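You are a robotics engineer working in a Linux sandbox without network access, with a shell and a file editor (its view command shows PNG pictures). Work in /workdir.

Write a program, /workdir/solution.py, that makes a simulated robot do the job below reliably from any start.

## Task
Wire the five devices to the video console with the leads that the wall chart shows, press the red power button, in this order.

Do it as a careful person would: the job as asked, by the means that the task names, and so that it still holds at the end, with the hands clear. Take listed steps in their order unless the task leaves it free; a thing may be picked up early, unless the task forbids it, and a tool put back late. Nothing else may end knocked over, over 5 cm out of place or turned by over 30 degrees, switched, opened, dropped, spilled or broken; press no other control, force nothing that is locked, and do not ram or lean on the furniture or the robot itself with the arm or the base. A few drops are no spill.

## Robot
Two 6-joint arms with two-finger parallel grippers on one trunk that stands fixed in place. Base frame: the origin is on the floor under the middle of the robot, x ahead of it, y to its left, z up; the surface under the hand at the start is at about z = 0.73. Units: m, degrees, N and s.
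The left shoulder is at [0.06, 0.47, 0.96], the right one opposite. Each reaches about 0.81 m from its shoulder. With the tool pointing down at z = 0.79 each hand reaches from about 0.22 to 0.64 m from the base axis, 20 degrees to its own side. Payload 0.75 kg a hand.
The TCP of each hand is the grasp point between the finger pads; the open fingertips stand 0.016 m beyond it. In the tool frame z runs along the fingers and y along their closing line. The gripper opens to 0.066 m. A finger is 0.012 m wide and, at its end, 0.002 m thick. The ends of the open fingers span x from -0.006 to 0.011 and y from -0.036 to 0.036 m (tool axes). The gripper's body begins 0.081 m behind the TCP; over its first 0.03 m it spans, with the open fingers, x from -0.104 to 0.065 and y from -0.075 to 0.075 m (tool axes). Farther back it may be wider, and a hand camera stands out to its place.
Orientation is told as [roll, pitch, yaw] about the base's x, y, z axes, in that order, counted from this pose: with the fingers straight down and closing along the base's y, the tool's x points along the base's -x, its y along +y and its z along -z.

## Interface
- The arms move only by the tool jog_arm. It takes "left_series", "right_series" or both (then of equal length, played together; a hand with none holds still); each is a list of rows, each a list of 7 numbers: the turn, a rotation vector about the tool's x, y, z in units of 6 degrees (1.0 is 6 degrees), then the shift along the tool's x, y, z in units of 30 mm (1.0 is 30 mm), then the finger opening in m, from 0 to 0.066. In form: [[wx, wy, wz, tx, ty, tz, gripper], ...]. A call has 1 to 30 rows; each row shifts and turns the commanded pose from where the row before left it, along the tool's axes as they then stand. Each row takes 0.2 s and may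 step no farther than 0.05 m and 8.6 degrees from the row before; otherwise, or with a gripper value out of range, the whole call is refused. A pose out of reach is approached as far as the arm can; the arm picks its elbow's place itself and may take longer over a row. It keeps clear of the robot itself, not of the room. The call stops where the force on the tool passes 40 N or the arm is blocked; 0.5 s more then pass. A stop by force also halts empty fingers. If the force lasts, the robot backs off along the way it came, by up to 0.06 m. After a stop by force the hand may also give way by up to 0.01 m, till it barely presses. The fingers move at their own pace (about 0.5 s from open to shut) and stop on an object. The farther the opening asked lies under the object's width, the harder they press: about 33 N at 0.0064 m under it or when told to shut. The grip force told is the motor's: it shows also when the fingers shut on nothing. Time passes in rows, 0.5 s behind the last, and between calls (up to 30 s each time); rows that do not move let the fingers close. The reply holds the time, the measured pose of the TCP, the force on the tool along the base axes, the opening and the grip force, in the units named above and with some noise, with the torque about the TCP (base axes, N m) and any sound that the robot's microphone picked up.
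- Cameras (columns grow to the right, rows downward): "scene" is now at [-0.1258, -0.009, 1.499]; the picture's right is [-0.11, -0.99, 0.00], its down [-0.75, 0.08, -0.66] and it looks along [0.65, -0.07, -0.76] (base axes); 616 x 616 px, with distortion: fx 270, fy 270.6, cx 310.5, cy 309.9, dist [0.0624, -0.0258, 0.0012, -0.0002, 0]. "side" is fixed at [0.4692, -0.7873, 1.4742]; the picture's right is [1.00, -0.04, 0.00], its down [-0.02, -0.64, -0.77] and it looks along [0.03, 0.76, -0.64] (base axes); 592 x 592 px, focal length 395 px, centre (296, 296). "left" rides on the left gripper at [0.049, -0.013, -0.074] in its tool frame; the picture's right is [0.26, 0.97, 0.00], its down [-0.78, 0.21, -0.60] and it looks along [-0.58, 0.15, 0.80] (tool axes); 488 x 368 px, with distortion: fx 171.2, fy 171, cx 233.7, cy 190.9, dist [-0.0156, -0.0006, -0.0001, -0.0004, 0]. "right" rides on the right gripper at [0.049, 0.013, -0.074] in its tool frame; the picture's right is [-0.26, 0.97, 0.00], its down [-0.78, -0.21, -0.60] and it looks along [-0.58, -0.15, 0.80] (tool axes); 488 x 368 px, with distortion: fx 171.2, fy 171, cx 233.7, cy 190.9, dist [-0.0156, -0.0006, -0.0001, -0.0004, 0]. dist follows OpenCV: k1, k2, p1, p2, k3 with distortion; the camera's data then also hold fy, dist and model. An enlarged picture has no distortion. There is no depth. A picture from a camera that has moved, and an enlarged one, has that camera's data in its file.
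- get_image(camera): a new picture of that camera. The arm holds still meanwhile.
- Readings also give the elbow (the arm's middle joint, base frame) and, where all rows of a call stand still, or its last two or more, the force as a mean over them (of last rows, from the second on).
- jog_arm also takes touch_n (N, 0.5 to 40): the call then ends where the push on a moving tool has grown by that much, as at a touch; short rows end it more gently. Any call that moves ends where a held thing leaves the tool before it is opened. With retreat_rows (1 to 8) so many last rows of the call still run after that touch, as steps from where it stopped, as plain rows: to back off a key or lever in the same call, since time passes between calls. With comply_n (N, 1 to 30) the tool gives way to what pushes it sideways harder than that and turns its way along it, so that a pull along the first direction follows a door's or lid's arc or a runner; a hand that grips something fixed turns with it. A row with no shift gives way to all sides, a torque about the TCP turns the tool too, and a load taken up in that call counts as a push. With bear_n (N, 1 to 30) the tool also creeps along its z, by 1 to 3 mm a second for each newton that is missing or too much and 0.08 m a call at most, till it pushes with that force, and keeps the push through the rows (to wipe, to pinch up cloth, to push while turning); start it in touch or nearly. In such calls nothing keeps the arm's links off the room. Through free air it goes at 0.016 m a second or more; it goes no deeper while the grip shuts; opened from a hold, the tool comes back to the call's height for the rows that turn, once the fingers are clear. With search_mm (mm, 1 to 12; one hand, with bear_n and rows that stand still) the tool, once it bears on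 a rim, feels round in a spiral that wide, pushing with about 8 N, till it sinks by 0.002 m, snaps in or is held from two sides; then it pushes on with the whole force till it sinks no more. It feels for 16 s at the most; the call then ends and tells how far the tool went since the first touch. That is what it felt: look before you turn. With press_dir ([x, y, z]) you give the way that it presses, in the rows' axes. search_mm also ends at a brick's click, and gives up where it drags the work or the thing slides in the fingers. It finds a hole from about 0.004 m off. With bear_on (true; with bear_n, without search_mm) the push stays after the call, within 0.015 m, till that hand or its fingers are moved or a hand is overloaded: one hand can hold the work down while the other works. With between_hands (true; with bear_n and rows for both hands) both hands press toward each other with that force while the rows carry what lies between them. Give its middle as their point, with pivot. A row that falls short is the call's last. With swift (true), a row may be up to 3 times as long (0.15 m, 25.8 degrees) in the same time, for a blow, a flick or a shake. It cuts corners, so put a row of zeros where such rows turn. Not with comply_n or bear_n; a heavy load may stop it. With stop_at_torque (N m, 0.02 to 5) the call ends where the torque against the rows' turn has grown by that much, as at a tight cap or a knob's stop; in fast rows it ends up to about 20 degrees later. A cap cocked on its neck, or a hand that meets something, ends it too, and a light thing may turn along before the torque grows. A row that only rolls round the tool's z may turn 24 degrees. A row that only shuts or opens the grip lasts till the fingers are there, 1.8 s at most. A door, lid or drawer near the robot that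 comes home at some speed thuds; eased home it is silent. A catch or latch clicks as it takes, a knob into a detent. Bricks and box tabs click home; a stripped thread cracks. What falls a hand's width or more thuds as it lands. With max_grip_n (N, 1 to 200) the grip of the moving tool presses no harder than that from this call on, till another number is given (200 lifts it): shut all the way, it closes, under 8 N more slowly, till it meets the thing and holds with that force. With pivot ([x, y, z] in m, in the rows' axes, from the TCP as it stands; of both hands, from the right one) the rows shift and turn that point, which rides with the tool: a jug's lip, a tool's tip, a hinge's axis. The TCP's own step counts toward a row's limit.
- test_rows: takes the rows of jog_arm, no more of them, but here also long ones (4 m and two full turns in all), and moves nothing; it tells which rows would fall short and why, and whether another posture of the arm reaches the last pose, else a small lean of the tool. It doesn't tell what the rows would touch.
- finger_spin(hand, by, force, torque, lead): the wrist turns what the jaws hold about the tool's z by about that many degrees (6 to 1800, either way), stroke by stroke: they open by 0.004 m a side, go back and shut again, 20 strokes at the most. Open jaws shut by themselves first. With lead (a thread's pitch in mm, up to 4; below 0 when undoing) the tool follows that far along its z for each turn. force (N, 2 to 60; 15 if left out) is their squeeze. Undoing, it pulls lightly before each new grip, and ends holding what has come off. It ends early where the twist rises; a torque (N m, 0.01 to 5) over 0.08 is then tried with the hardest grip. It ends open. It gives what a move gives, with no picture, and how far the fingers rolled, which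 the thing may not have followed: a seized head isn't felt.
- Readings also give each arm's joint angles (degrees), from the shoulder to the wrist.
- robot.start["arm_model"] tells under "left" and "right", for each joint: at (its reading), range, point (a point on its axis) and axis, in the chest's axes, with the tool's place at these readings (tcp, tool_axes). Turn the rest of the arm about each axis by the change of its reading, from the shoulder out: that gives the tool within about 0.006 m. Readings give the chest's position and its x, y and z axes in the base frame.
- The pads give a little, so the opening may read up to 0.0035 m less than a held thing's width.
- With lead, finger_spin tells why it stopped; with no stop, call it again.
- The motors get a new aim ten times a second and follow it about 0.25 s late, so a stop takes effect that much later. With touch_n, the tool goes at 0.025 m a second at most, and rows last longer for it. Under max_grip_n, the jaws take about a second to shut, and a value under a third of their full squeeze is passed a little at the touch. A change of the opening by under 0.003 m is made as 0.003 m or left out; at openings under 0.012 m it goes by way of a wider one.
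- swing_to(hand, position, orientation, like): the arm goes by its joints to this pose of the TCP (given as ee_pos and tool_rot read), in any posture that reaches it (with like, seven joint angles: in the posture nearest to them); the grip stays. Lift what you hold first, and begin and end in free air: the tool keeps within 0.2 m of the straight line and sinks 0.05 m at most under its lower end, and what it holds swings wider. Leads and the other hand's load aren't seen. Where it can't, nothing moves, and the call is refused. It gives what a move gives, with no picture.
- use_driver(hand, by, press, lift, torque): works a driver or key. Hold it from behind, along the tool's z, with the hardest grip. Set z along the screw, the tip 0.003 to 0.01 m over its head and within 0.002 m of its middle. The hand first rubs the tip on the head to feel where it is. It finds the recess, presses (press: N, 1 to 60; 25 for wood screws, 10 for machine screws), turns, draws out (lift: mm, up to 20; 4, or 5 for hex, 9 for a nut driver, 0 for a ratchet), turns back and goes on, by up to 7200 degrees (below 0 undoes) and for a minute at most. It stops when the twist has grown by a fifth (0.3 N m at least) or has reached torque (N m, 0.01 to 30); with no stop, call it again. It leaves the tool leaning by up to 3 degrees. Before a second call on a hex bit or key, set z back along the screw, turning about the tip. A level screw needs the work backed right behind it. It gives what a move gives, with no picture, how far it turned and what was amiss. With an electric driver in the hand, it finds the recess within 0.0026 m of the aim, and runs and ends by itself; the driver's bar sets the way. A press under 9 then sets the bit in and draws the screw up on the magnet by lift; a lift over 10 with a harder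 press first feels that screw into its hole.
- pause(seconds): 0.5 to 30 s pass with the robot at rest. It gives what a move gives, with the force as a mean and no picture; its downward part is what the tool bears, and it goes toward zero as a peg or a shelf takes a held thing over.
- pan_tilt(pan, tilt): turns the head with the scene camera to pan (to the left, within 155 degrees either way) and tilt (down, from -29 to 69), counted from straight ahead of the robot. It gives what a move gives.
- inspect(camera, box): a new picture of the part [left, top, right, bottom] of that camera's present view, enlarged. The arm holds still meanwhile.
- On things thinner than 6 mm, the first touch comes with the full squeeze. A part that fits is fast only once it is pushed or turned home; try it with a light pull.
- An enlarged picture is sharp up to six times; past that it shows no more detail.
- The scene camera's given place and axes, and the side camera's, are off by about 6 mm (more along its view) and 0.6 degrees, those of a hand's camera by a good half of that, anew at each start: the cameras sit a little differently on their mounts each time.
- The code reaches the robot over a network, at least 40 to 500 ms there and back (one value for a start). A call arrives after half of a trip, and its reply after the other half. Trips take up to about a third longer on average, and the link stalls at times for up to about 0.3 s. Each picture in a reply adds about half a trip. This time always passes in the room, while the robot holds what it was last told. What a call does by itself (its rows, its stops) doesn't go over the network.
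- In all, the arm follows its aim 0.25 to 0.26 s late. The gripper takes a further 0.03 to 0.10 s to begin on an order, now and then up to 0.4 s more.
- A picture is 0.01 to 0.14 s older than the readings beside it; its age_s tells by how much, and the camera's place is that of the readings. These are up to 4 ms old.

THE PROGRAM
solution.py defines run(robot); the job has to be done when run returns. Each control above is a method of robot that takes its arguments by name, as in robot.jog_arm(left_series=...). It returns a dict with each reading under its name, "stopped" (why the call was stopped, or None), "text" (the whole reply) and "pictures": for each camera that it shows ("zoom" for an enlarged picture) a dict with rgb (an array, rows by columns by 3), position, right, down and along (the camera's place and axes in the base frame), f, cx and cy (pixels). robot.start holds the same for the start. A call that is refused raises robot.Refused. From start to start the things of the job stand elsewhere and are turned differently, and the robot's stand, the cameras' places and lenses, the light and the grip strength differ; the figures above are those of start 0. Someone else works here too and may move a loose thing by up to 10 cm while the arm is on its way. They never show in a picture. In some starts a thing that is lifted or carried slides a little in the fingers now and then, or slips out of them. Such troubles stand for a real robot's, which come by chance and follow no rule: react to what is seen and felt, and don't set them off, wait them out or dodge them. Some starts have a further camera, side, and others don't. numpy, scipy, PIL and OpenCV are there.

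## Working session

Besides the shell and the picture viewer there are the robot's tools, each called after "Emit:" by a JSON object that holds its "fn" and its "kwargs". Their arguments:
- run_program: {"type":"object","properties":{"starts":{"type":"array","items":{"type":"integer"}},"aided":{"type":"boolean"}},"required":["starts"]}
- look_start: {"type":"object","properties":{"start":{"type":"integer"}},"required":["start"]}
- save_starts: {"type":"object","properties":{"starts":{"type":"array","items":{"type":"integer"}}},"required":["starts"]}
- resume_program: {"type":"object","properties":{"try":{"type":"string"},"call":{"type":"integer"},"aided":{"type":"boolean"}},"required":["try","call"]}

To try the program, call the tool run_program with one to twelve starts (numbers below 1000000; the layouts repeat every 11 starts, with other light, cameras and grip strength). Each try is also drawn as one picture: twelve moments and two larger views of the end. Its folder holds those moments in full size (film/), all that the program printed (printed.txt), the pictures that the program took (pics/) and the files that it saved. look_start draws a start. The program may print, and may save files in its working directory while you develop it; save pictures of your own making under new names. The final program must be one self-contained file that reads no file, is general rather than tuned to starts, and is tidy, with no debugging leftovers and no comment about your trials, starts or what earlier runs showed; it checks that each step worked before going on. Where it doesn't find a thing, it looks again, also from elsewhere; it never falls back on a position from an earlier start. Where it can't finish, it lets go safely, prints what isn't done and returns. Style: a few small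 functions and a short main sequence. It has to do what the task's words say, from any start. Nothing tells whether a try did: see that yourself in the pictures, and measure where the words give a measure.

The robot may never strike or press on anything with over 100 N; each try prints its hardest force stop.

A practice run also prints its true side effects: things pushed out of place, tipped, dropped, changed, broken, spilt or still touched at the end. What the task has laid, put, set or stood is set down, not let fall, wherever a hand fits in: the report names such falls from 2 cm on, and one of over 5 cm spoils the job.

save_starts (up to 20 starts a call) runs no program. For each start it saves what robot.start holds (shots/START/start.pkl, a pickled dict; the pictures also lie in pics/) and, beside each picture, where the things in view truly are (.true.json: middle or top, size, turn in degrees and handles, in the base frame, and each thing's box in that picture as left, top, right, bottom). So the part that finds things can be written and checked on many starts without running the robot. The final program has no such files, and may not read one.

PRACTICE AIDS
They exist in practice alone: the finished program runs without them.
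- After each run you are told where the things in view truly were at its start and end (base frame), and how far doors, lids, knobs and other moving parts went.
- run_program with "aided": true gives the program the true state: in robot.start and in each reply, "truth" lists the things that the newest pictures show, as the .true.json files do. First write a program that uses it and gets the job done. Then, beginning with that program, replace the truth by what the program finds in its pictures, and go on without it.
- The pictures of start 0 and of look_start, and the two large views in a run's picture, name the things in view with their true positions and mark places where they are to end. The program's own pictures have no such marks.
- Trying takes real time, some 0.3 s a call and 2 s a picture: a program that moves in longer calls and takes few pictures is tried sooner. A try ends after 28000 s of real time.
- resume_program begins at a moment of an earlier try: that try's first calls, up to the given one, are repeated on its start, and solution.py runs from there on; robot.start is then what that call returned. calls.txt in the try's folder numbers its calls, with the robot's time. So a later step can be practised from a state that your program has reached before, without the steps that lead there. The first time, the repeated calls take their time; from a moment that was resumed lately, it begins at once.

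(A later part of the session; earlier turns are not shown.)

```bash
cd /workdir && cat src/d_arm.py src/d_plan.py
```

```text
# ---------------------------------------------------------------- an arm

OPEN, TILT = 0.066, 30
DOWN = np.diag([-1.0, 1.0, -1.0, 1.0])
JOINTS = [0, 1, 3, 4, 5, 6]
STIFFNESS = np.array([100, 265, 227, 78, 110, 20])
FRICTION = np.radians([0.35, 0.68, 0.36, 0.12, 0.12, 0.1])
SAG = np.radians([0, -0.4, 0.25, -0.85, 0.1, 0.45])
MOST_LAG = np.array([0.01, 0.01, 0.01, 0.07, 0.07, 0.07])
FIRST_DOUBT = block_diag(np.eye(6) * np.radians(2) ** 2, spread(0.003, 0.7), spread(0.01, (0.2, 0.2, 0.6)))


def leaning(tilt):
    """The tool with its fingers down, leaning forward by this angle."""
    return turn("y", -tilt) @ DOWN


class Chain:
    """The kinematics of an arm's six joints."""

    def __init__(self, model, chest):
        self.at, self.limits = np.radians(model["at"])[JOINTS], np.array(model["range"])[JOINTS]
        self.points, self.axes = np.array(model["point"])[JOINTS] + chest, unit(np.array(model["axis"])[JOINTS])
        self.tool = pose(Rotation.from_matrix(np.array(model["tool_axes"]).T).as_matrix(), np.add(model["tcp"], chest))

    def forward(self, joints):
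        """The tool's pose, and its twist for a turn of each joint."""
        T, screws = np.eye(4), []
        for axis, point, angle in zip(self.axes, self.points, joints - self.at):
            screws.append(adjoint(T) @ np.r_[np.cross(point, axis), axis])
            T = T @ shift(*point) @ twist(np.r_[0, 0, 0, axis * angle]) @ shift(*-point)
        T = T @ self.tool
        return T, adjoint(inv(T)) @ np.array(screws).T

    def inverse(self, target, joints, rounds=30):
        for _ in range(rounds):
            T, slopes = self.forward(joints)
            miss = untwist(inv(T) @ target)
            if abs(miss).max() < 1e-5:
                break
            step = np.linalg.solve(slopes.T @ slopes + 1e-5 * np.eye(6), slopes.T @ miss)
            joints = joints + step * min(1, 0.4 / abs(step).max())
        return joints


class Arm:
    """Moves a tool in the row frame. What its camera sees of the row tells how far off its readings are."""

    def __init__(self, robot, side):
        self.robot, self.side, self.sign = robot, side, 1 if side == "left" else -1
        self.chain = Chain(robot.start["arm_model"][side], robot.start["chest position"])
        self.read(robot.start)
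        self.aim, self.opening, self.seen_from = self.reading, OPEN, self.reading
        self.camera = View(robot.start["pictures"][side])
        self.told_mount = self.mount = inv(self.camera.pose) @ self.reading
        self.row, self.gains, self.doubt = np.eye(4), 1.0, FIRST_DOUBT
        self.errors, self.lag, self.target = np.zeros(18), np.zeros(6), self.reading
        self.home = shift(0.33, 0.41 * self.sign, 1.03) @ leaning(TILT)
        self.rest = self.chain.inverse(self.home, self.joints)

    def read(self, reply):
        def value(name):
            return np.array(reply[f"{self.side}_{name}"])

        self.reading = shift(*value("ee_pos")) @ turn("xyz", value("tool_rot")) @ DOWN
        self.joints = np.radians(value("joint angles"))[JOINTS]
        self.force, self.width, self.heard = value("force"), value("grip_width"), str(reply.get("heard"))

    def true_pose(self, reading, joints):
        """The errors are offsets of the joints, of the tool and of the row."""
        bend = inv(self.chain.forward(joints)[0]) @ self.chain.forward(joints + self.errors[:6])[0]
        return twist(self.errors[12:]) @ inv(self.row) @ reading @ bend @ twist(self.errors[6:12])

    @property
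    def tool(self):
        return self.true_pose(self.reading, self.joints)

    def reaches(self, target, slack=0):
        """Whether the arm gets there from its rest with the elbow bent and the wrist clear of its flip."""
        target = self.row @ inv(twist(self.errors[12:])) @ target @ inv(twist(self.errors[6:12]))
        way, joints = untwist(inv(self.home) @ target), self.rest
        for part in (0.3, 0.6, 0.8, 0.9, 1):
            joints = self.chain.inverse(self.home @ twist(way * part), joints, 6)
        miss = untwist(inv(self.chain.forward(joints)[0]) @ target)
        joints = np.degrees(joints - self.errors[:6])
        elbow, roll, bend = joints[2:5]
        down, aside = bend * np.cos(np.radians(roll)), bend * np.sin(np.radians(roll))
        spare = np.minimum(joints - self.chain.limits[:, 0], self.chain.limits[:, 1] - joints)
        return abs(miss).max() < 0.001 and spare.min() > 2.5 - 0.7 * slack and elbow > 26 - 3 * slack and bend > 0 and (
            down > 5 - slack or aside < slack - 7 and roll > -125 - 3 * slack)

    def aim_for(self, target, before, push):
        """The command that brings the soft joints from one pose to the next, and makes them push there."""
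        reading, joints = self.reading, self.joints
        for _ in range(3):
            reading = reading @ inv(self.true_pose(reading, joints)) @ target @ twist(self.lag)
            joints = self.chain.inverse(reading, joints)
        T, slopes = self.chain.forward(joints)
        way = np.linalg.lstsq(slopes, -untwist(inv(target) @ before), rcond=None)[0]
        lead = SAG + FRICTION * np.clip(way / 0.001, -1, 1)
        lead += slopes[:3].T @ target[:3, :3].T @ push / STIFFNESS
        return reading @ inv(T) @ self.chain.forward(joints + lead)[0]

    def jog(self, aims, pace=0.03, still=2, **options):
        """Takes the commanded pose through these aims. Tells why it was stopped, if it was."""
        rows = []
        for aim in aims:
            way = untwist(inv(self.aim) @ aim)
            n = int(max(np.linalg.norm(way[:3]) / pace, np.degrees(np.linalg.norm(way[3:])) / 6)) + 1
            stops = [twist(way * k / n) for k in range(n + 1)]
            rows += [untwist(inv(a) @ b) for a, b in zip(stops, stops[1:])]
            self.aim = aim
        rows = [[*np.degrees(r[3:]) / 6, *r[:3] / 0.03, self.opening] for r in rows + [np.zeros(6)] * still]
        for k in range(0, len(rows), 30):
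            reply = self.robot.jog_arm(**{f"{self.side}_series": np.array(rows[k:k + 30]).tolist()}, **options)
            self.read(reply)
            if reply["stopped"]:
                self.aim = self.reading
                return reply["stopped"]
        return None

    def move(self, *targets, pace=0.03, push=(0, 0, 0)):
        """Goes through these poses, and pushes there with this force."""
        befores = [pose(self.target[:3, :3], self.tool[:3, 3]), *targets]
        stopped = self.jog([self.aim_for(*pair, push) for pair in zip(targets, befores)], pace)
        self.target = targets[-1]
        if stopped:
            raise Trouble(f"the {self.side} arm was {stopped}")

    def glide(self, *targets):
        """Goes through free air step by step, and makes up for the miss of each step in the next."""
        for target in targets:
            self.move(target, pace=0.004)
            miss = untwist(inv(self.tool) @ target)
            miss[3:] *= np.linalg.norm(miss[3:]) > np.radians(0.8)
            self.lag = np.clip(self.lag + 0.7 * miss, -MOST_LAG, MOST_LAG)

    def grip(self, opening):
        self.opening = opening
        self.jog([], still=4)

    def park(self):
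        """Goes out of the head camera's view. The swing restores the usual posture and the commanded pose."""
        self.jog([self.home], 0.04, still=0)
        like = np.insert(np.degrees(self.rest), 2, 0).tolist()
        self.read(self.robot.swing_to(hand=self.side, position=self.home[:3, 3].tolist(),
                                      orientation=[0, -TILT, 0], like=like))
        trace('park', tw(inv(self.home) @ self.reading))
        self.aim, self.lag, self.target = self.home, np.zeros(6), leaning(TILT)

    def picture(self, around=None):
        """A picture from the hand, whole or enlarged round these points of the tool frame."""
        if around is None:
            picture = self.robot.get_image(camera=self.side)["pictures"][self.side]
        else:
            uv, size = self.camera.pixels(self.mount, around), self.camera.size
            half = size * np.clip((np.ptp(uv, axis=0) / size).max() / 2, 0.11, 0.45)
            middle = np.clip((uv.min(0) + uv.max(0)) / 2, half, size - half)
            box = np.r_[middle - half, middle + half].astype(int).tolist()
            picture = self.robot.inspect(camera=self.side, box=box)["pictures"]["zoom"]
        view = View(picture, self.gains)
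        self.reading = view.pose @ self.told_mount
        return view

    def hide_fingers(self, view, margin=0.0007):
        for part in FINGER:
            for side in ((1, -1, 1), (1, 1, 1)):
                view.hide(self.mount, (part + (0, self.width / 2, 0)) * side, margin)

    def locate(self, view, sockets=None):
        """Corrects the arm's errors by the row in this view, as a Kalman filter. Tells how well the row fitted.

        Unless it is told which sockets are open, it searches for the bare row.
        """
        way = np.linalg.norm(self.reading[:3, 3] - self.seen_from[:3, 3])
        self.doubt[6:12, 6:12] += spread(min(0.0001 + 0.01 * way, 0.0015), min(0.03 + 3 * way, 0.4))
        self.seen_from, tool = self.reading, self.tool
        slopes = -np.c_[adjoint(tool) @ self.chain.forward(self.joints + self.errors[:6])[1], adjoint(tool), np.eye(6)]
        prior, covariance = self.mount @ inv(tool), slopes @ self.doubt @ slopes.T
        fit = search_row(view, prior, covariance) if sockets is None else fit_row(view, prior, covariance, sockets)
        if fit.share > 0.55:
            gain = self.doubt @ slopes.T @ np.linalg.inv(covariance)
            for _ in range(3):
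                self.errors = self.errors + gain @ untwist(self.tool @ inv(self.mount) @ fit.pose)
            self.doubt -= gain @ (covariance - fit.covariance) @ gain.T
        return fit.share

    def locate_afresh(self, looks):
        """How well these looks agree, and the errors and the doubt that they lead to."""
        self.errors, self.doubt, self.seen_from, shares = np.zeros(18), FIRST_DOUBT.copy(), self.home, []
        for view, self.reading, self.joints in looks:
            shares.append(self.locate(view))
        return np.mean(shares), self.errors, self.doubt

    def calibrate(self, row, aside):
        """Looks at the row from three places. The first look may mislead the others, so it tries other orders too."""
        self.row, looks, outcomes = row, [], []
        for x, y, z, tilt in ((-0.19, 0.16, 0.24, 0), (-0.14, 0.1, 0.16, 15), (-0.11, 0.2, 0.12, TILT)):
            self.move(shift(x, (y + aside) * self.sign, z) @ leaning(tilt))
            looks.append((self.picture(), self.reading, self.joints))
        fingers = max((fit_fingers(view, self.told_mount, self.width) for view, *_ in looks), key=lambda fit: fit.share)
        self.mount = fingers.pose
        for view, *_ in looks:
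            self.hide_fingers(view)
        for order in permutations(looks):
            if all(share < 0.94 for share, *_ in outcomes):
                outcomes.append(self.locate_afresh(order))
        share, self.errors, self.doubt = max(outcomes, key=lambda outcome: outcome[0])
        _, self.reading, self.joints = looks[-1]
        trace('calibration', [round(float(o[0]), 2) for o in outcomes], fingers.share)
        if min(fingers.share, share) < 0.75:
            self.errors = np.zeros(18)
            raise Trouble(f"the {self.side} hand's camera did not find its fingers and the console")
        self.gains = white_balance(looks[0][0], self.mount @ inv(self.true_pose(*looks[0][1:])))

# ---------------------------------------------------------------- the order of the work

ACROSS = 0.07
Ends = namedtuple("Ends", "y home hands over marks links bend laid")
Crossing = namedtuple("Crossing", "place upper lower lying")


def crossings(courses):
    """Where the leg of one end passes over that of another. Each leg is thought to go on to the row, above all."""
    lines = [np.r_[[(0.01, course[0, 1], 2)], course, [(0.01, course[-1, 1], 2)]] for course in courses]
    for pair in combinations(range(len(lines)), 2):
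        a, b = (lines[k] @ (1, 1j, 0) + k * (3e-6 + 7e-6j) for k in pair)
        sides = [(np.diff(p).conj()[:, None] * (q - p[:-1, None])).imag > 0 for p, q in ((a, b), (b, a))]
        for steps in np.argwhere(np.diff(sides[0]) & np.diff(sides[1]).T):
            (_, lower, place), (shown, upper, _) = sorted(
                (lines[k][n:n + 2, 2].max(), 2 * k + int(n >= lines[k][:, 0].argmin()), tuple(lines[k][n, :2]))
                for k, n in zip(pair, steps))
            yield Crossing(place, upper, lower, shown < 2)


def linking(marks):
    """How badly two leads are linked, by the marks of their four ends: 0 if they can be drawn apart."""
    span = marks.max(0) - marks.min(0)
    return span.clip(max=7) * (span > 2) * 0.6


class Tangle:
    """How the leads lie on one another. Ends 2i and 2i + 1 are the right and the left plug of lead i.

    over[i, j] tells that lead i is on lead j at their foremost crossing. marks[e, j] is the Fox colouring of end e
    in its lead's pair with lead j: a leg that passes under another has its mark mirrored in the other's.
    """

    def __init__(self, courses):
        self.crossings, self.over = sorted(crossings(courses)), np.zeros((5, 5), bool)
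        self.marks = 1 * (np.arange(10)[:, None] // 2 > np.arange(5))
        for _, upper, lower, lying in self.crossings:
            i, j = upper // 2, lower // 2
            self.marks[lower, i] = 2 * self.marks[upper, j] - self.marks[lower, i]
            if lying:
                self.over[i, j], self.over[j, i] = True, False
        right, left = self.marks[::2], self.marks[1::2]
        self.links = linking(np.array([right, left, right.T, left.T]))


def splay(y, bend):
    """The heading to which its cord turns a lying plug: away from the lead's bend."""
    return np.clip(np.degrees(np.arctan2(y - bend, 0.18)), -50, 50)


def dragged(bend, y, partner, plugged):
    """Where a lead's bend comes to lie when its ends go to these places, so many of them into sockets."""
    middle, slack = (y + partner) / 2, 0.13 - 0.05 * plugged
    return np.clip(bend, middle - slack, middle + slack)


def hand_to_lay(y):
    return np.sign(y) * (abs(y) > ACROSS)


def hand_to_take(y, angle):
    return np.sign(y - 0.002 * angle) * (abs(y - 0.002 * angle) > 0.035)


def gaps_between(y, bend, lead):
    """For each row of ten ends and five bends, how far its given lead is from each of the five."""
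    low = np.minimum(np.minimum(y[:, ::2], y[:, 1::2]), bend - 0.03)
    high, rows = np.maximum(np.maximum(y[:, ::2], y[:, 1::2]), bend + 0.03), np.arange(len(y))
    return np.maximum(low - high[rows, lead, None], low[rows, lead, None] - high)


class Planner:
    """Orders the moves so that linked leads come apart, and that no lead is buried and then wound round another.

    Only places along the row count. bend[i] is where the cord of lead i turns round. A hand is 1 where only the
    left arm reaches, -1 where only the right one does, else 0. A plan has a step to plug in each end and some
    steps to lay an end aside, each with its end, its place and its time.
    """
    PLANS, ASIDE = 400, 12

    def __init__(self, goals, hands, middle):
        self.goals, self.middle, self.rng = goals, middle, np.random.default_rng(0)
        self.hands, self.plans = np.r_[hands, np.zeros(self.ASIDE)], self.random_plans()
        apart = goals[::2, None] > goals[1::2]
        self.strain = (1 + (apart | apart.T)).repeat(2, 1)

    def random_plans(self):
        plans = self.rng.uniform((0, -0.34, 0), (10, 0.33, 1), (self.PLANS, 10 + self.ASIDE, 3))
        plans[:, :10, 0], plans[:, :10, 1] = np.arange(10), self.goals
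        return plans

    def costs(self, plans, ends):
        """Plays all plans through. Moves cost, and more so if they cross, cover, drag or twist a lead."""
        y, home, hands, over, marks, links, bend = (np.repeat(a[None], len(plans), 0) for a in ends[:7])
        rows, cost = np.arange(len(plans)), np.zeros(len(plans))
        for step in plans[..., 2].argsort(1).T:
            end, aside = plans[rows, step, 0].astype(int), step >= 10
            lead, start, live = end // 2, y[rows, end], ~home[rows, end]
            stop, others = np.where(live, plans[rows, step, 1], start), np.arange(10) // 2 != lead[:, None]
            hand, partner = self.hands[step] + aside * hand_to_lay(stop - self.middle), y[rows, end ^ 1]
            cords = y + 0.07 * home * (y[:, np.arange(10) ^ 1] - y)
            at_start, at_stop = (np.clip(2 - abs(cords - at[:, None]) / 0.018, 0, 1) * others for at in (start, stop))
            crossed = (abs(y - (start + stop)[:, None] / 2) < abs(stop - start)[:, None] / 2) & others
            passed = crossed | (at_stop > 0.9)
            under, width = over[rows, :, lead], (stop - partner) * (end % 2 * 2 - 1)
            wound = passed * (1.6 + 3 * links[rows, lead].repeat(2, 1))
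            hooks = under.repeat(2, 1) * (2 * at_start + self.strain[lead] * (0.2 + 0.6 * ~home + wound))
            cost += live * (abs(stop - start) + aside * (1.2 + ends.laid[end] + 2 * at_stop.sum(1))
                            + (home * at_start + hooks).sum(1) + 25 * np.maximum(abs(width) - 0.25, 0)
                            + np.clip(200 * (0.042 - width), 0, 12) + 10 * (hand * hands[rows, end] < 0)
                            + 0.3 * ~aside * links.sum((1, 2)))
            theirs, mine, partners = marks[rows, :, lead], marks[rows, end], marks[rows, end ^ 1]
            marks[rows, :, lead] = theirs = np.where(crossed, 2 * mine.repeat(2, 1) - theirs, theirs)
            freed = (theirs[:, ::2] == theirs[:, 1::2]) & (mine != partners)
            links[rows, lead] = links[rows, :, lead] = linking(np.array([theirs[:, ::2], theirs[:, 1::2], mine, partners]))
            before, was = gaps_between(y, bend, lead), bend[rows, lead]
            now = np.where(live, dragged(was, stop, partner, home[rows, end ^ 1] + 1.0 * ~aside), was)
            y[rows, end], home[rows, end], bend[rows, lead] = stop, ~(live & aside), now
            hands[rows, end], turned = (hand_to_take(at - self.middle, splay(at, now)) for at in (stop, partner))
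            hands[rows, end ^ 1] = np.where(abs(now - was) > 0.02, turned, hands[rows, end ^ 1])
            gaps = gaps_between(y, bend, lead)
            together, covers = (gaps < np.maximum(before, 0.01) + 1e-6) & others[:, ::2], ~under & (gaps < before.clip(max=0.02) - 0.01)
            over[rows, lead] = together & ~freed & (over[rows, lead] | covers | live[:, None] & (passed[:, ::2] | passed[:, 1::2]))
            over[rows, :, lead] = together & under | freed
        return cost + 0.6 * (links * self.strain[:, ::2]).sum((1, 2))

    def variants(self):
        """The plans with some steps drawn anew or nudged. In some, a plug is laid aside and plugged in later."""
        luck, fresh = self.rng.random(self.plans.shape), self.random_plans()
        plans = np.where((luck < 0.025) | (luck[..., :1] > 0.975), fresh, self.plans)
        nudge = self.rng.normal(0, 0.012, (self.PLANS, self.ASIDE)) * (luck[:, 10:, 1] > 0.85)
        plans[:, 10:, 1] = np.clip(plans[:, 10:, 1] + nudge, -0.34, 0.33)
        rows = np.flatnonzero(luck[:, 0, 1] < 0.25)
        step = self.rng.integers(10, 10 + self.ASIDE, len(rows))
        end = fresh[rows, step, 0].astype(int)
        plans[rows, step] = np.c_[end, fresh[rows, step, 1], plans[rows, end, 2]]
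        plans[rows, end, 2] += (1 - plans[rows, end, 2]) * fresh[rows, step, 2]
        return plans

    def anneal(self, ends):
        """Improves the plans. The best one so far is kept unless another is clearly better."""
        self.plans[1:self.ASIDE + 1] = self.plans[0]
        self.plans[np.arange(self.ASIDE) + 1, np.arange(self.ASIDE) + 10, 2] = 1
        costs = self.costs(self.plans, ends)
        best, least = self.plans[costs.argmin()].copy(), costs.min() - 0.2
        for k, heat in enumerate(np.geomspace(1.2, 0.06, 40 * (~ends.home).sum() ** 2)):
            trials = self.variants()
            if k % 200 == 199:
                order, fifth = costs.argsort(), self.PLANS // 5
                trials[order[-fifth:]], costs[order[-fifth:]] = self.plans[order[:fifth]], np.inf
            tried = self.costs(trials, ends)
            taken = tried < costs + heat * self.rng.exponential(size=self.PLANS)
            self.plans[taken], costs[taken] = trials[taken], tried[taken]
            if costs.min() < least:
                best, least = self.plans[costs.argmin()].copy(), costs.min()
        self.plans[0] = best
        trace('cost', least)

    def moves(self, ends):
        """The steps of the best plan: an end, and its place or None for its socket."""
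        self.anneal(ends)
        best, home = self.plans[0], ends.home.copy()
        for step in best[:, 2].argsort():
            end = int(best[step, 0])
            if not home[end]:
                home[end] = step < 10
                yield end, None if step < 10 else best[step, 1]
```

```bash
cd /workdir && cat src/e_job.py; cat dev/build.py
```

```text
# ---------------------------------------------------------------- the desk as the head camera sees it

class Desk:
    """Finds the row, reads the chart and maps the leads.

    It keeps track of the filled sockets, of how much each socket's plug has been laid about or tugged, and of
    the grips that have gone wrong since the last good step.
    """

    def __init__(self, robot):
        self.robot, self.gains, self.filled, self.first_depths = robot, 1.0, {}, {}
        self.laid, self.tugged, self.misses = Counter(), Counter(), []
        for tilt in (45, 52, 38):
            robot.pan_tilt(pan=0, tilt=tilt)
            self.camera = View(robot.get_image(camera="scene")["pictures"]["scene"])
            self.seen = inv(self.camera.pose) @ shift(0.53, 0, 0.73)
            view, rough = self.enlarged((-0.1, 0.2), (-0.5, 0.45), (0, 0.05)), spread((0.04, 0.06, 0.012), (0.7, 0.7, 2))
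            fit = search_row(view, self.seen, rough)
            if fit.share > 0.85:
                break
        else:
            raise Trouble("the console was not found")
        self.seen, self.gains = fit.pose, white_balance(view, fit.pose)
        row = view.pose @ fit.pose
        self.row = shift(*row[:3, 3]) @ turn("z", heading(row))
        self.wiring = read_chart(self.enlarged((0.35,), (-0.35, 0.3), (0.1, 0.48)), self.seen)

    def enlarged(self, *spans):
        uv = self.camera.pixels(self.seen, grid(*spans))
        middle, half = (uv.min(0) + uv.max(0)) / 2, max(np.ptp(uv, axis=0).max() / 2, 30)
        box = np.clip(np.r_[middle - half, middle + half], 0, self.camera.size[0]).astype(int).tolist()
        return View(self.robot.inspect(camera="scene", box=box)["pictures"]["zoom"], self.gains)

    def survey(self):
        """Maps the lying leads, and sees which sockets hold their plugs."""
        self.views = [self.enlarged((-0.28, 0.02), span, (0,)) for span in ((-0.05, 0.4), (-0.48, -0.03))]
        seated = DeskMap(self.views, self.seen, (-0.04, -0.46), (0, 0.39), SOCKET_Z + 0.005)
        body = grid(np.linspace(-0.026, -0.014, 10), (-0.003, 0.003))
        shares = {(socket, colour): seated.at(seated.layers[colour], body + (0, socket.y)).mean()
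                  for colour, sockets in self.wiring.items() for socket in sockets}
        trace('seated', [(c[0], round(float(v), 2), s in self.filled) for (s, c), v in shares.items()])
        self.filled = {socket: colour for (socket, colour), share in shares.items()
                       if share > (0.3 if socket in self.filled else 0.8)}
        self.first_depths = {socket: self.first_depths.get(socket, self.depth(socket)) for socket in self.filled}
        return DeskMap(self.views, self.seen, (-0.33, -0.46), (0, 0.39), 0.0055)

    def depth(self, socket):
        """Where the colour of a plug's body ends, counted from the front of the case."""
        view, top = self.views[socket.y < -0.04], grid(np.linspace(-0.012, 0.006, 37), (-0.002, 0, 0.002), [socket.kind.height / 2])
        uv = view.pixels(self.seen @ seat_of(socket), top.reshape(-1, 3, 3))
        profile = sample(likeness(view.rgb, self.filled[socket]), uv).mean(1)
        return 0.018 * np.clip(profile / max(profile[:8].mean(), 0.5), 0, 1).mean() - 0.012

    def doubtful_sockets(self):
        """Those whose plug seems to stand out, as such or against how deep its lead's plugs sat at first."""
        trace('depths', ' '.join(f'{c[0]}{self.depth(s) * 1000:.1f}' for c in COLOURS for s in self.wiring[c]))
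        return [socket for pair in self.wiring.values() for socket in pair
                if self.depth(socket) < max(-0.0006, *map(self.first_depths.get, pair)) - 0.0006]

    def open_sockets(self):
        return [s for s in DEVICES + PORTS if s not in self.filled]

    def console(self):
        """The console's top from above."""
        view = self.enlarged((0, CASE_DEPTH), CASES[2], (CASE_TOP,))
        return DeskMap([view], self.seen, (0.02, -0.11), (0.1, 0.11), BUTTON_TOP - 0.003)


# ---------------------------------------------------------------- handling a plug

FINGERTIP = np.array([0.011, 0, 0.0186])


def seat_of(socket):
    return shift(0, socket.y, SOCKET_Z)


def grip_on(kind, tilt=TILT, back=0.016):
    """The tool in a lying plug's frame: the pads this far behind the body's front, the fingertips on the desk."""
    tip = apply(leaning(tilt), FINGERTIP)[2]
    return shift(-back - 0.004 * tilt / TILT, 0, -tip - kind.height / 2) @ leaning(tilt)


def width_at(kind, back):
    return kind.width if back < BODY else 0.008


def look_at_row(arm, desk, kind=None, held=None):
    """Corrects the arm's pose by a picture of the row, leaving out the fingers and the plugs."""
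    view = arm.picture()
    arm.hide_fingers(view)
    plugs = [(socket.kind, inv(arm.tool) @ seat_of(socket)) for socket in desk.filled]
    for shape, place in plugs + [(kind, held)] * (kind is not None):
        for part in plug_parts(shape):
            view.hide(arm.mount @ place, part)
    arm.locate(view, desk.open_sockets())


def look_at_plug(arm, colour, kind, plug, likely, possible):
    """Fits a plug, given in the tool's frame, with the likely covariance or else with the wider one."""
    view = arm.picture(apply(plug, grid((-0.05, 0.025), (-0.03, 0.03), (0,))))
    if arm.opening:
        arm.hide_fingers(view)
    best = fit_plug(view, colour, kind, arm.mount @ plug, likely)
    if best.share < 0.9:
        wide = fit_plug(view, colour, kind, arm.mount @ plug, possible)
        best = wide if wide.share > best.share + 0.15 else best
    return inv(arm.mount) @ best.pose, best.share


def find_plug(arm, desk, errand):
    """Looks at a plug from above. If it rests on a cord, it is nearer to the head camera than the map says."""
    kind = errand.socket.kind
    sight = np.r_[0.01 * unit(inv(desk.seen @ errand.plug)[:3, 3]), 0, 0, 0]
    raised = spread((0.004, 0.004, 0.002), (0.5 + 18 * kind.flat, 8, 6)) + np.outer(sight, sight)
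    look_at_row(arm, desk)
    found, share = look_at_plug(arm, errand.colour, kind, inv(arm.tool) @ errand.plug,
                                spread((0.004, 0.004, 0.001), (0.5, 1, 5)), raised)
    if share > 0.45:
        return arm.tool @ found
    if errand.missed:
        return errand.plug
    raise Trouble(f"the {errand.colour} plug is no longer where it lay")


def in_hand(arm, plug, grip):
    """A plug's pose in the tool's frame, once the fingers have centred and aligned it."""
    x, _, z = (inv(arm.tool) @ plug)[:3, 3]
    return pose(grip[:3, :3].T, (x, 0, z))


def pinch(arm, tool):
    arm.glide(*[shift(z=z) @ tool for z in (0.025, 0.017, 0.011)])
    arm.move(shift(z=-0.001) @ tool, pace=0.002)
    arm.grip(0)
    if arm.width < 0.0012:
        raise Trouble("the fingers shut on nothing")


def pick(desk, errand, arm, grip, back):
    """Takes a lying plug, but not a cord under it. Gives its pose in the tool's frame, and whether it is held well."""
    kind, width = errand.socket.kind, width_at(errand.socket.kind, back)
    arm.opening = width + 0.011
    arm.move(shift(z=0.12) @ errand.plug @ grip, shift(z=0.04) @ errand.plug @ grip)
    plug = find_plug(arm, desk, errand)
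    askew, height = plug[2, 2] < np.cos(np.radians(5)), apply(plug, (-back, 0, 0))[2]
    raised = height > kind.height / 2 + 0.002
    if not (askew and arm.reaches(plug @ grip) and has_room(desk, plug @ grip, width)):
        plug = shift(*plug[:2, 3], height if raised else kind.height / 2) @ turn("z", heading(plug))
    tips = apply(plug @ grip, FINGERTIP + grid([0], (-arm.opening / 2, arm.opening / 2), [0]))
    floor = 0.0055 if raised and back < BODY else 0
    pinch(arm, shift(z=max(floor - tips[:, 2].min(), 0)) @ plug @ grip)
    return in_hand(arm, plug, grip), BACKS[back] < 1 and 0 < width - arm.width < 0.0032


def carry(arm, held, goal):
    """Draws a plug out from under the sockets and takes it over the other leads to above the goal."""
    start = arm.tool @ held
    height = np.clip(0.02 + 0.6 * np.linalg.norm((goal - start)[:2, 3]), 0.05, 0.13)
    stops = [(start, -0.055, start[2, 3] + 0.005), (start, -0.06, 0.046), (start, -0.085, height),
             (goal, -0.085, height), (goal, -0.045, 0.046)]
    arm.move(*[shift(min(x - T[0, 3], 0), 0, z - T[2, 3]) @ T @ inv(held) for T, x, z in stops], pace=0.02)


def let_go(arm):
    """Draws the fingers out, and opens them wider as they rise, lest a twisted plug stick between them."""
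    arm.grip(min(arm.width + 0.01, OPEN))
    arm.move(arm.tool @ shift(z=-0.016), pace=0.01)
    arm.opening = min(arm.opening + 0.025, OPEN)
    arm.move(shift(-0.008, 0, 0.03) @ arm.tool, pace=0.01)


def put_down(arm, held, place):
    trace('stopover', tw(place)[[0, 1, 5]])
    carry(arm, held, place)
    arm.glide(shift(z=0.02) @ place @ inv(held), shift(z=0.01) @ place @ inv(held))
    arm.move(place @ inv(held), pace=0.003)
    let_go(arm)


def tug(desk, arm, tool, pull):
    """Pinches a cord and draws its plug into the open."""
    arm.opening = 0.019
    arm.move(shift(-0.02, 0, 0.12) @ tool, shift(z=0.04) @ tool)
    look_at_row(arm, desk)
    pinch(arm, tool)
    arm.move(shift(z=0.012) @ tool, shift(*pull, 0.012) @ tool, shift(*pull) @ tool, pace=0.008)
    let_go(arm)


PUSHES = [(x, 0, 0) for x in (1, 5, 10, 15, 20, 24)] + [(24, 4, 0), (24, -4, 0), (24, 0, 4), (24, 0, -4), (28, 0, 0)]


def push_home(arm, seat, tip, pushes):
    """Pushes the tip of a held plug ever harder till it snaps in. Stops early if it only bears on the case."""
    depths = [max((inv(seat) @ arm.tool @ tip)[0, 3], 0.0005)]
    for push in pushes:
        stopped = arm.jog([arm.aim_for(seat @ shift(depths[-1] + 0.002) @ inv(tip), arm.tool, push)], 0.003)
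        depths.append((inv(seat) @ arm.tool @ tip)[0, 3])
        trace('push', push[0], tw(inv(seat) @ arm.tool @ tip), arm.force)
        snapped = "snap" in arm.heard
        if snapped or stopped or push[0] >= 15 and depths[-1] < min(0.0025, depths[1] + 0.001):
            break
    arm.move(shift(*(arm.tool @ tip)[:3, 3]) @ inv(tip), pace=0.008)
    return snapped or "snap" in arm.heard


def plug_in(arm, desk, colour, held, socket):
    kind = socket.kind

    def before(gap, aside=(0, 0)):
        return seat_of(socket) @ shift(-gap - kind.nose, *aside) @ inv(held)

    carry(arm, held, before(0.03) @ held)
    arm.move(before(0.03), pace=0.01)
    for aside in np.array([(0, 0), (0, 0), (0, 2), (0, -2), (2, 0), (-2, 0)]) / 1000:
        arm.glide(before(0.019, aside))
        look_at_row(arm, desk, kind, held)
        held, share = look_at_plug(arm, colour, kind, held, spread((0.002, 0.0007, 0.0012), (1, 3, 1.5)),
                                   spread((0.005, 0.0007, 0.003), (1, 8, 1.5)))
        pitched = [held @ shift(kind.nose) @ turn("y", angle) @ shift(-kind.nose) for angle in (0, 2, -2, 4, -4)]
        held = next((plug for plug in pitched if can_plug_in(arm, desk, socket, inv(plug))), None)
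        if share < 0.45 or held is None:
            raise Trouble(f"the {colour} plug has shifted in the fingers")
        arm.glide(*[before(gap, aside) for gap in (0.011, 0.006, 0.002)])
        trace('near', tw(inv(seat_of(socket)) @ arm.tool @ held @ shift(kind.nose)))
        if push_home(arm, seat_of(socket) @ shift(0, *aside), held @ shift(kind.nose), PUSHES):
            desk.filled[socket] = colour
            let_go(arm)
            return
        arm.move(before(0.03, aside), pace=0.006)
    raise Trouble(f"the {colour} plug did not go into the {socket.name} socket")


def make_sure(arm, desk, socket):
    """Pushes a plug that seems to stand out of its socket, till a close look shows that it is home."""
    kind, seat, grip, nose = socket.kind, seat_of(socket), grip_on(socket.kind), adjoint(shift(0.006))
    likely, possible = (nose @ spread(metres, (0.5, 2, 6)) @ nose.T
                        for metres in ((0.002, 0.0015, 0.0015), (0.007, 0.002, 0.002)))
    arm.opening = kind.width + 0.009
    arm.move(shift(-0.08, 0, 0.1) @ seat @ grip)
    for tries, pushes in enumerate((PUSHES[:5], PUSHES, ())):
        arm.move(shift(-0.015, 0, 0.04) @ seat @ grip, pace=0.015)
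        look_at_row(arm, desk)
        found, share = look_at_plug(arm, desk.filled[socket], kind, inv(arm.tool) @ seat, likely, possible)
        depth, y, z = (arm.tool @ found)[:3, 3] if share > 0.45 else seat[:3, 3]
        trace('depth', depth * 1e3, share)
        if tries and share > 0.45 and depth > -0.0009:
            return
        if pushes:
            plug = shift(depth, y, z)
            arm.glide(*[shift(z=up) @ plug @ grip for up in (0.03, 0.02, 0.012, 0.006, 0.002, 0)])
            arm.grip(0)
            push_home(arm, shift(0, y, z), in_hand(arm, plug, grip) @ shift(kind.nose), pushes)
            let_go(arm)
    raise Trouble(f"the plug in the {socket.name} socket is not fully home")


def withdraw(arm):
    """Sets down what the hand still holds, and parks it."""
    with suppress(Trouble):
        if arm.opening == 0 and arm.width > 0.0012 and arm.tool[2, 3] > 0.026:
            clear = shift(min(-0.085 - arm.tool[0, 3], 0)) @ arm.tool
            arm.move(clear, shift(z=0.024 - clear[2, 3]) @ clear, pace=0.008)
    with suppress(Trouble):
        if arm.opening == 0:
            let_go(arm)
    with suppress(Trouble):
        arm.move(shift(min(-0.1 - arm.tool[0, 3], 0), 0, max(0.15 - arm.tool[2, 3], 0)) @ arm.tool)
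    arm.park()


@contextmanager
def attempt(arm):
    """A step that may go wrong. Either way the arm then lets go safely and parks."""
    try:
        yield
    except Trouble as trouble:
        print(f"A step went wrong: {trouble}.")
    finally:
        withdraw(arm)


# ---------------------------------------------------------------- choosing the next plug

Errand = namedtuple("Errand", "colour socket plug other course missed")
Way = namedtuple("Way", "arm grip back")
BACKS = {0.016: 0, 0.013: 0.3, 0.019: 0.3, 0.022: 0.6, 0.009: 2, 0.037: 3, 0.05: 3.5}
HAND = np.r_[grid((-0.104, 0.065), (-0.03, 0.03), (-0.081, -0.111)), grid((-0.035, 0.035), (-0.075, 0.075), (-0.081,))]


def has_room(desk, tool, width):
    """Whether the hand there is clear of the desk, the cases, what stands on them and the plugs in them."""
    blade = np.random.default_rng(0).dirichlet(np.full(len(FINGER[0]), 0.2), 400) @ FINGER[0]
    finger = np.vstack([blade, *FINGER]) + (0, width / 2 + 0.006, 0)
    x, y, z = apply(tool, np.r_[finger, finger * (1, -1, 1), HAND]).T
    hits = x > np.select([z < 0.058, z < 0.125], [-0.003, 0.02], 0.042)
    for socket in desk.filled:
        hits |= (x > -0.042) & (abs(y - socket.y) < np.where(x > -0.03, socket.kind.width / 2 + 0.002, 0.006)) & (z < 0.036)
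    return not hits.any() and z[-len(HAND):].min() > 0.02


def can_plug_in(arm, desk, socket, grip):
    tool = seat_of(socket) @ grip
    return has_room(desk, shift(-0.006) @ tool, socket.kind.width - 0.01) and arm.reaches(tool, 3)


def errands(desk, lying):
    """Each socket with its plug, or None if that is hidden. A lead's right plug goes to its right socket."""
    for colour in COLOURS:
        sockets = desk.wiring[colour]
        places = [seat_of(s) if s in desk.filled else None for s in sockets]
        free = [k for k in (0, 1) if places[k] is None]
        plugs = list(islice(lying.plugs(colour, sockets[0].kind), len(free)))
        if len(plugs) == 2:
            left = (plugs[0] + plugs[1])[:2, 1] + (0, 0.5)
            places = sorted(plugs, key=lambda plug: middle_of(plug) @ left)
        elif plugs:
            places[min(free, key=lambda k: abs(sockets[k].y - plugs[0][1, 3]))] = plugs[0]
        known = next((place for place in places if place is not None), seat_of(sockets[0]))
        course = lying.course(colour, [(known if place is None else place)[:2, 3] for place in places])
        for socket, plug, other in zip(sockets, places, places[::-1]):
            missed = [back for s, back in desk.misses if s == socket]
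            yield Errand(colour, socket, plug, plug if other is None else other, course, missed)


def bend_of(errand):
    return errand.course[errand.course[:, 0].argmin(), 1]


def in_the_way(lying, errand, back):
    """How much cord lies where the fingers come down, or on the plug between and before them."""
    half, along = width_at(errand.socket.kind, back) / 2, np.arange(-0.008, 0.0061, 0.001) - back
    near, far = (grid(along, np.r_[half + aside, -half - aside]) for aside in np.arange(1, 9).reshape(2, 4) / 1000)
    on_top = grid(np.arange(-0.01, 0.012, 0.001) - back, (-half / 2, 0, half / 2))
    return (lying.clutter(errand.plug, near, errand.colour) + lying.clutter(errand.plug, on_top, errand.colour)
            + lying.clutter(errand.plug, far, errand.colour if back > BODY else None))


def hooks(desk, lying, tangle, errand, back, y):
    """Where the cord just behind a grip is under a lead that belongs elsewhere and lies across the way to y."""
    start, (right, left) = apply(errand.plug, (-back, 0, 0))[:2], desk.wiring[errand.colour]
    path, lead = np.linspace(start, (-0.085, y), 300), COLOURS.index(errand.colour)
    crossed = [COLOURS.index(colour) for colour, (a, b) in desk.wiring.items()
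               if (a.y > left.y or b.y < right.y) and lying.at(lying.layers[colour], path).max() > 0.5]
    return [place for place, upper, lower, real in tangle.crossings
            if real and lower // 2 == lead and upper // 2 in crossed and tangle.over[upper // 2, lead]
            and np.linalg.norm(place - start) < 0.12 and (place - start) @ errand.plug[:2, 0] < 0]


def nearest_first(arms, y):
    return sorted(arms, key=lambda arm: -arm.sign * (arm.row @ shift(0, y))[1, 3])


def grips(arms, desk, lying, errand):
    """The ways to take a loose plug, at the freest place on it that has any."""
    def cost(back):
        return 20 * in_the_way(lying, errand, back) + BACKS[back] + errand.missed.count(back)

    if errand.plug is not None and errand.socket not in desk.filled:
        kind = errand.socket.kind
        for back in sorted(BACKS, key=cost):
            ways = [Way(arm, grip, back) for grip in (grip_on(kind, tilt, back) for tilt in (TILT, 26, 17, 8, 0))
                    if has_room(desk, errand.plug @ grip, width_at(kind, back))
                    for arm in nearest_first(arms, errand.socket.y) if arm.reaches(errand.plug @ grip)]
            if ways:
                return ways
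    return []


def tugs(arms, desk, lying, errand, hooked):
    """The ways to pinch a lead's cord where it lies free, as near to the plug as may be but beyond these hooks."""
    along = np.arange(-0.016, 0.017, 0.002)
    beside, on_top = grid(along[4:-4], np.r_[-13:-7, 8:14] / 1000), grid(along, np.linspace(-0.01, 0.01, 7))
    if errand.plug is not None:
        spots = lying.cord(errand.colour, middle_of(errand.plug))
    else:
        spots = lying.cord(errand.colour, (-0.25, 0) if errand.other is None else middle_of(errand.other))[::-1]
    first = cdist([spot[:2, 3] for spot in spots], hooked).argmin(0).max() if hooked and spots else 0
    for spot in spots[first:first + 90:2]:
        pull = -0.1 * spot[:2, 0] if hooked else np.array([-0.055 if spots[0][0, 3] > -0.16 else 0.08, 0])
        angle = (heading(spot) + 90) % 180 - 90
        spot = shift(*spot[:3, 3]) @ turn("z", angle - np.clip(angle / 2, -25, 25))
        free = lying.clutter(spot, beside) + lying.clutter(spot, on_top, errand.colour) < 0.03
        if free and spot[0, 3] + min(pull[0], 0) > -0.245:
            tools = [spot @ shift(z=-apply(leaning(tilt), FINGERTIP)[2]) @ leaning(tilt) for tilt in (TILT, 17, 0)]
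            yield from islice(((arm, tool, pull) for tool in tools for arm in nearest_first(arms, spot[1, 3])
                               if all(has_room(desk, T, 0.008) and arm.reaches(T) for T in (tool, shift(*pull) @ tool))), 1)


def hand_of(arms):
    """1 for the left arm alone, -1 for the right one alone, else 0."""
    return sum({arm.sign for arm in arms})


def state_of(desk, tangle, every, ways):
    """The ends as the planner needs them. A hidden plug is taken to be beside its lead's other end."""
    y = []
    for k, errand in enumerate(every):
        seen = next((place for place in (errand.plug, errand.other) if place is not None), seat_of(errand.socket))
        y.append(middle_of(seen)[1] + (errand.plug is None) * (0.07 if k % 2 else -0.07))
    home, hands = [e.socket in desk.filled for e in every], [hand_of(way.arm for way in some) for some in ways]
    bends, laid = [bend_of(e) for e in every[::2]], [desk.laid[e.socket] for e in every]
    return Ends(*map(np.array, (y, home, hands, tangle.over, tangle.marks, tangle.links, bends, laid)))


def stopover(arms, desk, lying, errand, way, y):
    """A free place near y where the plug can be laid, if possible one where it can be taken again."""
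    kind, room = errand.socket.kind, grid(np.arange(-0.045, 0.015, 0.003), np.arange(-0.024, 0.025, 0.003))
    middle, axis = inv(desk.row)[1, 3], grid(np.arange(-0.07, 0.011, 0.01), [0], [0])
    y = middle + way.arm.sign * max(way.arm.sign * (y - middle), -ACROSS)
    bend = dragged(bend_of(errand), y, errand.other[1, 3], errand.colour in desk.filled.values())
    hand = hand_to_take(y - middle, splay(y, bend))
    taker = next(arm for arm in nearest_first(arms, errand.socket.y) if arm.sign != -hand)

    def cost(place):
        away = cdist(apply(place, axis[3:]), apply(errand.other, axis)).min()
        return (30 * lying.clutter(place, room, errand.colour) + abs(heading(place) - splay(y, bend)) / 100
                + 20 * max(away - 0.23, 0) + 200 * max(0.032 - away, 0)
                + 40 * abs(middle_of(place)[1] - y) + 600 * (place[0, 3] + 0.09) ** 2)

    def handy(place):
        turned = [shift(*place[:3, 3]) @ turn("z", splay(place[1, 3], bend) + more) for more in (-8, 8)]
        return taker.reaches(place @ grip_on(kind)) and all(
            any(taker.reaches(plug @ grip_on(kind, tilt)) for tilt in (TILT, 17)) for plug in turned)

    places = sorted((shift(x, y + aside, kind.height / 2) @ turn("z", angle) for x, aside, angle in
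                     grid(np.arange(-0.15, -0.07, 0.015), np.linspace(-0.08, 0.08, 21), np.arange(-36, 37, 12))), key=cost)
    for fits in (handy, lambda place: True):
        for place in places[:500]:
            if way.arm.reaches(place @ way.grip) and fits(place):
                return place
    raise Trouble(f"there is no free place for the {errand.colour} plug")


# ---------------------------------------------------------------- the job

def find_bearings(arm, desk):
    for aside in (0, 0.05, -0.05):
        with attempt(arm):
            return arm.calibrate(desk.row, aside)
    raise Trouble(f"the {arm.side} hand could not find its bearings")


def move_plug(arms, desk, lying, errand, ways, y):
    """Lays a plug aside at y, or else plugs it in. One that can't go straight into its socket is laid down anew."""
    nearer = nearest_first(arms, errand.socket.y if y is None else y)[0]
    straight = [way for way in ways if y is None and can_plug_in(way.arm, desk, errand.socket, way.grip)]
    way, here = (straight or [way for way in ways if way.arm is nearer] or ways)[0], middle_of(errand.plug)[1]
    if y is None:
        nudge = 0.01 * desk.laid[errand.socket] * np.sign(0.18 * nearer.sign - here)
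        y = here + np.clip(nudge, -0.08, 0.08) if straight or way.arm is nearer else errand.socket.y
    trace('=====', errand.colour, errand.socket.name, way.arm.side, tw(errand.plug)[[0, 1, 5]], way.back, tw(way.grip @ DOWN)[4], round(float(in_the_way(lying, errand, way.back)), 2), bool(straight))
    desk.misses.append((errand.socket, way.back))
    with attempt(way.arm):
        held, square = pick(desk, errand, *way)
        if straight and square:
            plug_in(way.arm, desk, errand.colour, held, errand.socket)
        else:
            place = stopover(arms, desk, lying, errand, way, y)
            put_down(way.arm, held, place)
            desk.laid[errand.socket] += 0.7 if abs(middle_of(place)[1] - here) > 0.02 else 5
        desk.misses.clear()


def free_plug(arms, desk, lying, errand, hooked=()):
    """Draws a plug out by its cord, if there is a way to."""
    for arm, tool, pull in islice(tugs(arms, desk, lying, errand, hooked), 3 * len(errand.missed), None):
        trace('tug', errand.colour, errand.socket.name, arm.side, tw(tool @ DOWN), pull, len(hooked))
        desk.misses.append((errand.socket, None))
        desk.tugged[errand.socket] += 1
        with attempt(arm):
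            tug(desk, arm, tool, pull)
            desk.misses.clear()
        return True
    return False


def take_a_step(arms, desk, lying, planner):
    """Frees a plug that can't be taken, or else carries out the plan's first move, unless that would catch a lead."""
    every = list(errands(desk, lying))
    ways = [grips(arms, desk, lying, errand) for errand in every]
    for errand, some in zip(every, ways):
        stuck = errand.socket not in desk.filled and (not some or len(errand.missed) > 2)
        if stuck and desk.tugged[errand.socket] < 10 and free_plug(arms, desk, lying, errand):
            return
    tangle = Tangle([errand.course for errand in every[::2]])
    moves = list(planner.moves(state_of(desk, tangle, every, ways)))
    trace('plan', ' '.join('RYGBW'[e // 2] + 'rl'[e % 2] + ('' if y is None else f'({y * 100:.0f})') for e, y in moves), '|', ' '.join(COLOURS[i][0] + '>' + COLOURS[j][0] for i, j in np.argwhere(tangle.over)), knots(tangle.marks))
    for errand, some, y in ((every[end], ways[end], y) for end, y in moves):
        if some and len(errand.missed) < 6:
            hooked = hooks(desk, lying, tangle, errand, some[0].back, errand.socket.y if y is None else y)
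            risky = hooked or in_the_way(lying, errand, some[0].back) > 0.2
            if not (risky and desk.tugged[errand.socket] < 3 and free_plug(arms, desk, lying, errand, hooked)):
                move_plug(arms, desk, lying, errand, some, y)
            return
    raise Trouble("no loose plug could be taken")


def wire(arms, desk):
    sockets = [socket for colour in COLOURS for socket in desk.wiring[colour]]
    hands = [hand_of(arm for arm in arms if can_plug_in(arm, desk, s, grip_on(s.kind))) for s in sockets]
    planner, sure = Planner(np.array([s.y for s in sockets]), hands, inv(desk.row)[1, 3]), set()
    for _ in range(80):
        lying = desk.survey()
        if desk.open_sockets():
            sure.clear()
            take_a_step(arms, desk, lying, planner)
            continue
        doubtful = [s for s in desk.doubtful_sockets() if s not in sure]
        if not doubtful:
            return
        arm = nearest_first(arms, doubtful[0].y)[0]
        trace('sure?', doubtful[0].name)
        with attempt(arm):
            make_sure(arm, desk, doubtful[0])
            sure.add(doubtful[0])
    raise Trouble("too many tries went wrong")


def press_button(arm, desk, tool):
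    arm.opening = OPEN
    arm.move(shift(-0.14, 0, 0.07) @ tool, shift(-0.09, 0, 0.04) @ tool)
    look_at_row(arm, desk)
    arm.grip(0)
    arm.move(shift(z=0.03) @ tool, pace=0.015)
    arm.glide(*[shift(z=z) @ tool for z in (0.02, 0.012, 0.006)])
    for force in (0, 4, 8, 12, 16):
        arm.move(shift(z=-0.003) @ tool, pace=0.003, push=(0, 0, -force))
        trace('press', force, tw(inv(tool) @ arm.tool)[:3], arm.force, arm.heard)
        if "click" in arm.heard:
            break
    arm.move(shift(z=0.03) @ tool, shift(-0.14, 0, 0.07) @ tool, pace=0.015)


def switch_on(arms, desk):
    """Presses the red button with the shut fingertips, and sees the console's lamp light up."""
    before = desk.console()
    red = np.argwhere(before.layers["red"] > 0.5)
    if len(red) < 150:
        raise Trouble("the red button was not found")
    button = shift(*before.low + np.median(red, 0) / 1000, BUTTON_TOP)
    trace('button', tw(button), len(red))
    tools = [button @ turn("z", yaw) @ leaning(tilt) @ shift(*-FINGERTIP) for yaw in (0, 8, -8) for tilt in (52, 45)]
    for arm, tool in [(arm, tool) for tool in tools for arm in arms if arm.reaches(tool)][:3]:
        with attempt(arm):
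            press_button(arm, desk, tool)
        trace('lamp', ((desk.console().rgb - before.rgb).mean(2) > 80).sum())
        if ((desk.console().rgb - before.rgb).mean(2) > 80).sum() > 30:
            return
    raise Trouble("the console's lamp did not light")


def run(robot):
    arms, undone = [Arm(robot, side) for side in ("left", "right")], "the wiring and the power button"
    try:
        for arm in arms:
            arm.park()
        desk = Desk(robot)
        for arm in arms:
            find_bearings(arm, desk)
        wire(arms, desk)
        undone = "the power button"
        switch_on(arms, desk)
        print("The five devices are wired and the console is on.")
    except (Trouble, robot.Refused) as trouble:
        print(f"Not done: {undone}, because {trouble}.")
import sys,glob,os
# build.py [final] [resume-folder call]
core=''.join(open(f).read() for f in sorted(glob.glob('/workdir/src/*.py')))
a=sys.argv[1:]
if a[:1]==['final']: core=''.join(l for l in core.splitlines(True) if not l.lstrip().startswith('trace('))
else:
    core+='\n'+(open('/workdir/dev/exp.py').read() if os.path.exists('/workdir/dev/exp.py') else '')+open('/workdir/dev/dbg.py').read()
    core+=f"RESUME = {('/workdir/runs/'+a[0],int(a[1])) if a else ()!r}\n"
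if __name__=='__main__': open('/workdir/solution.py','w').write(core); compile(core,'solution.py','exec')
```

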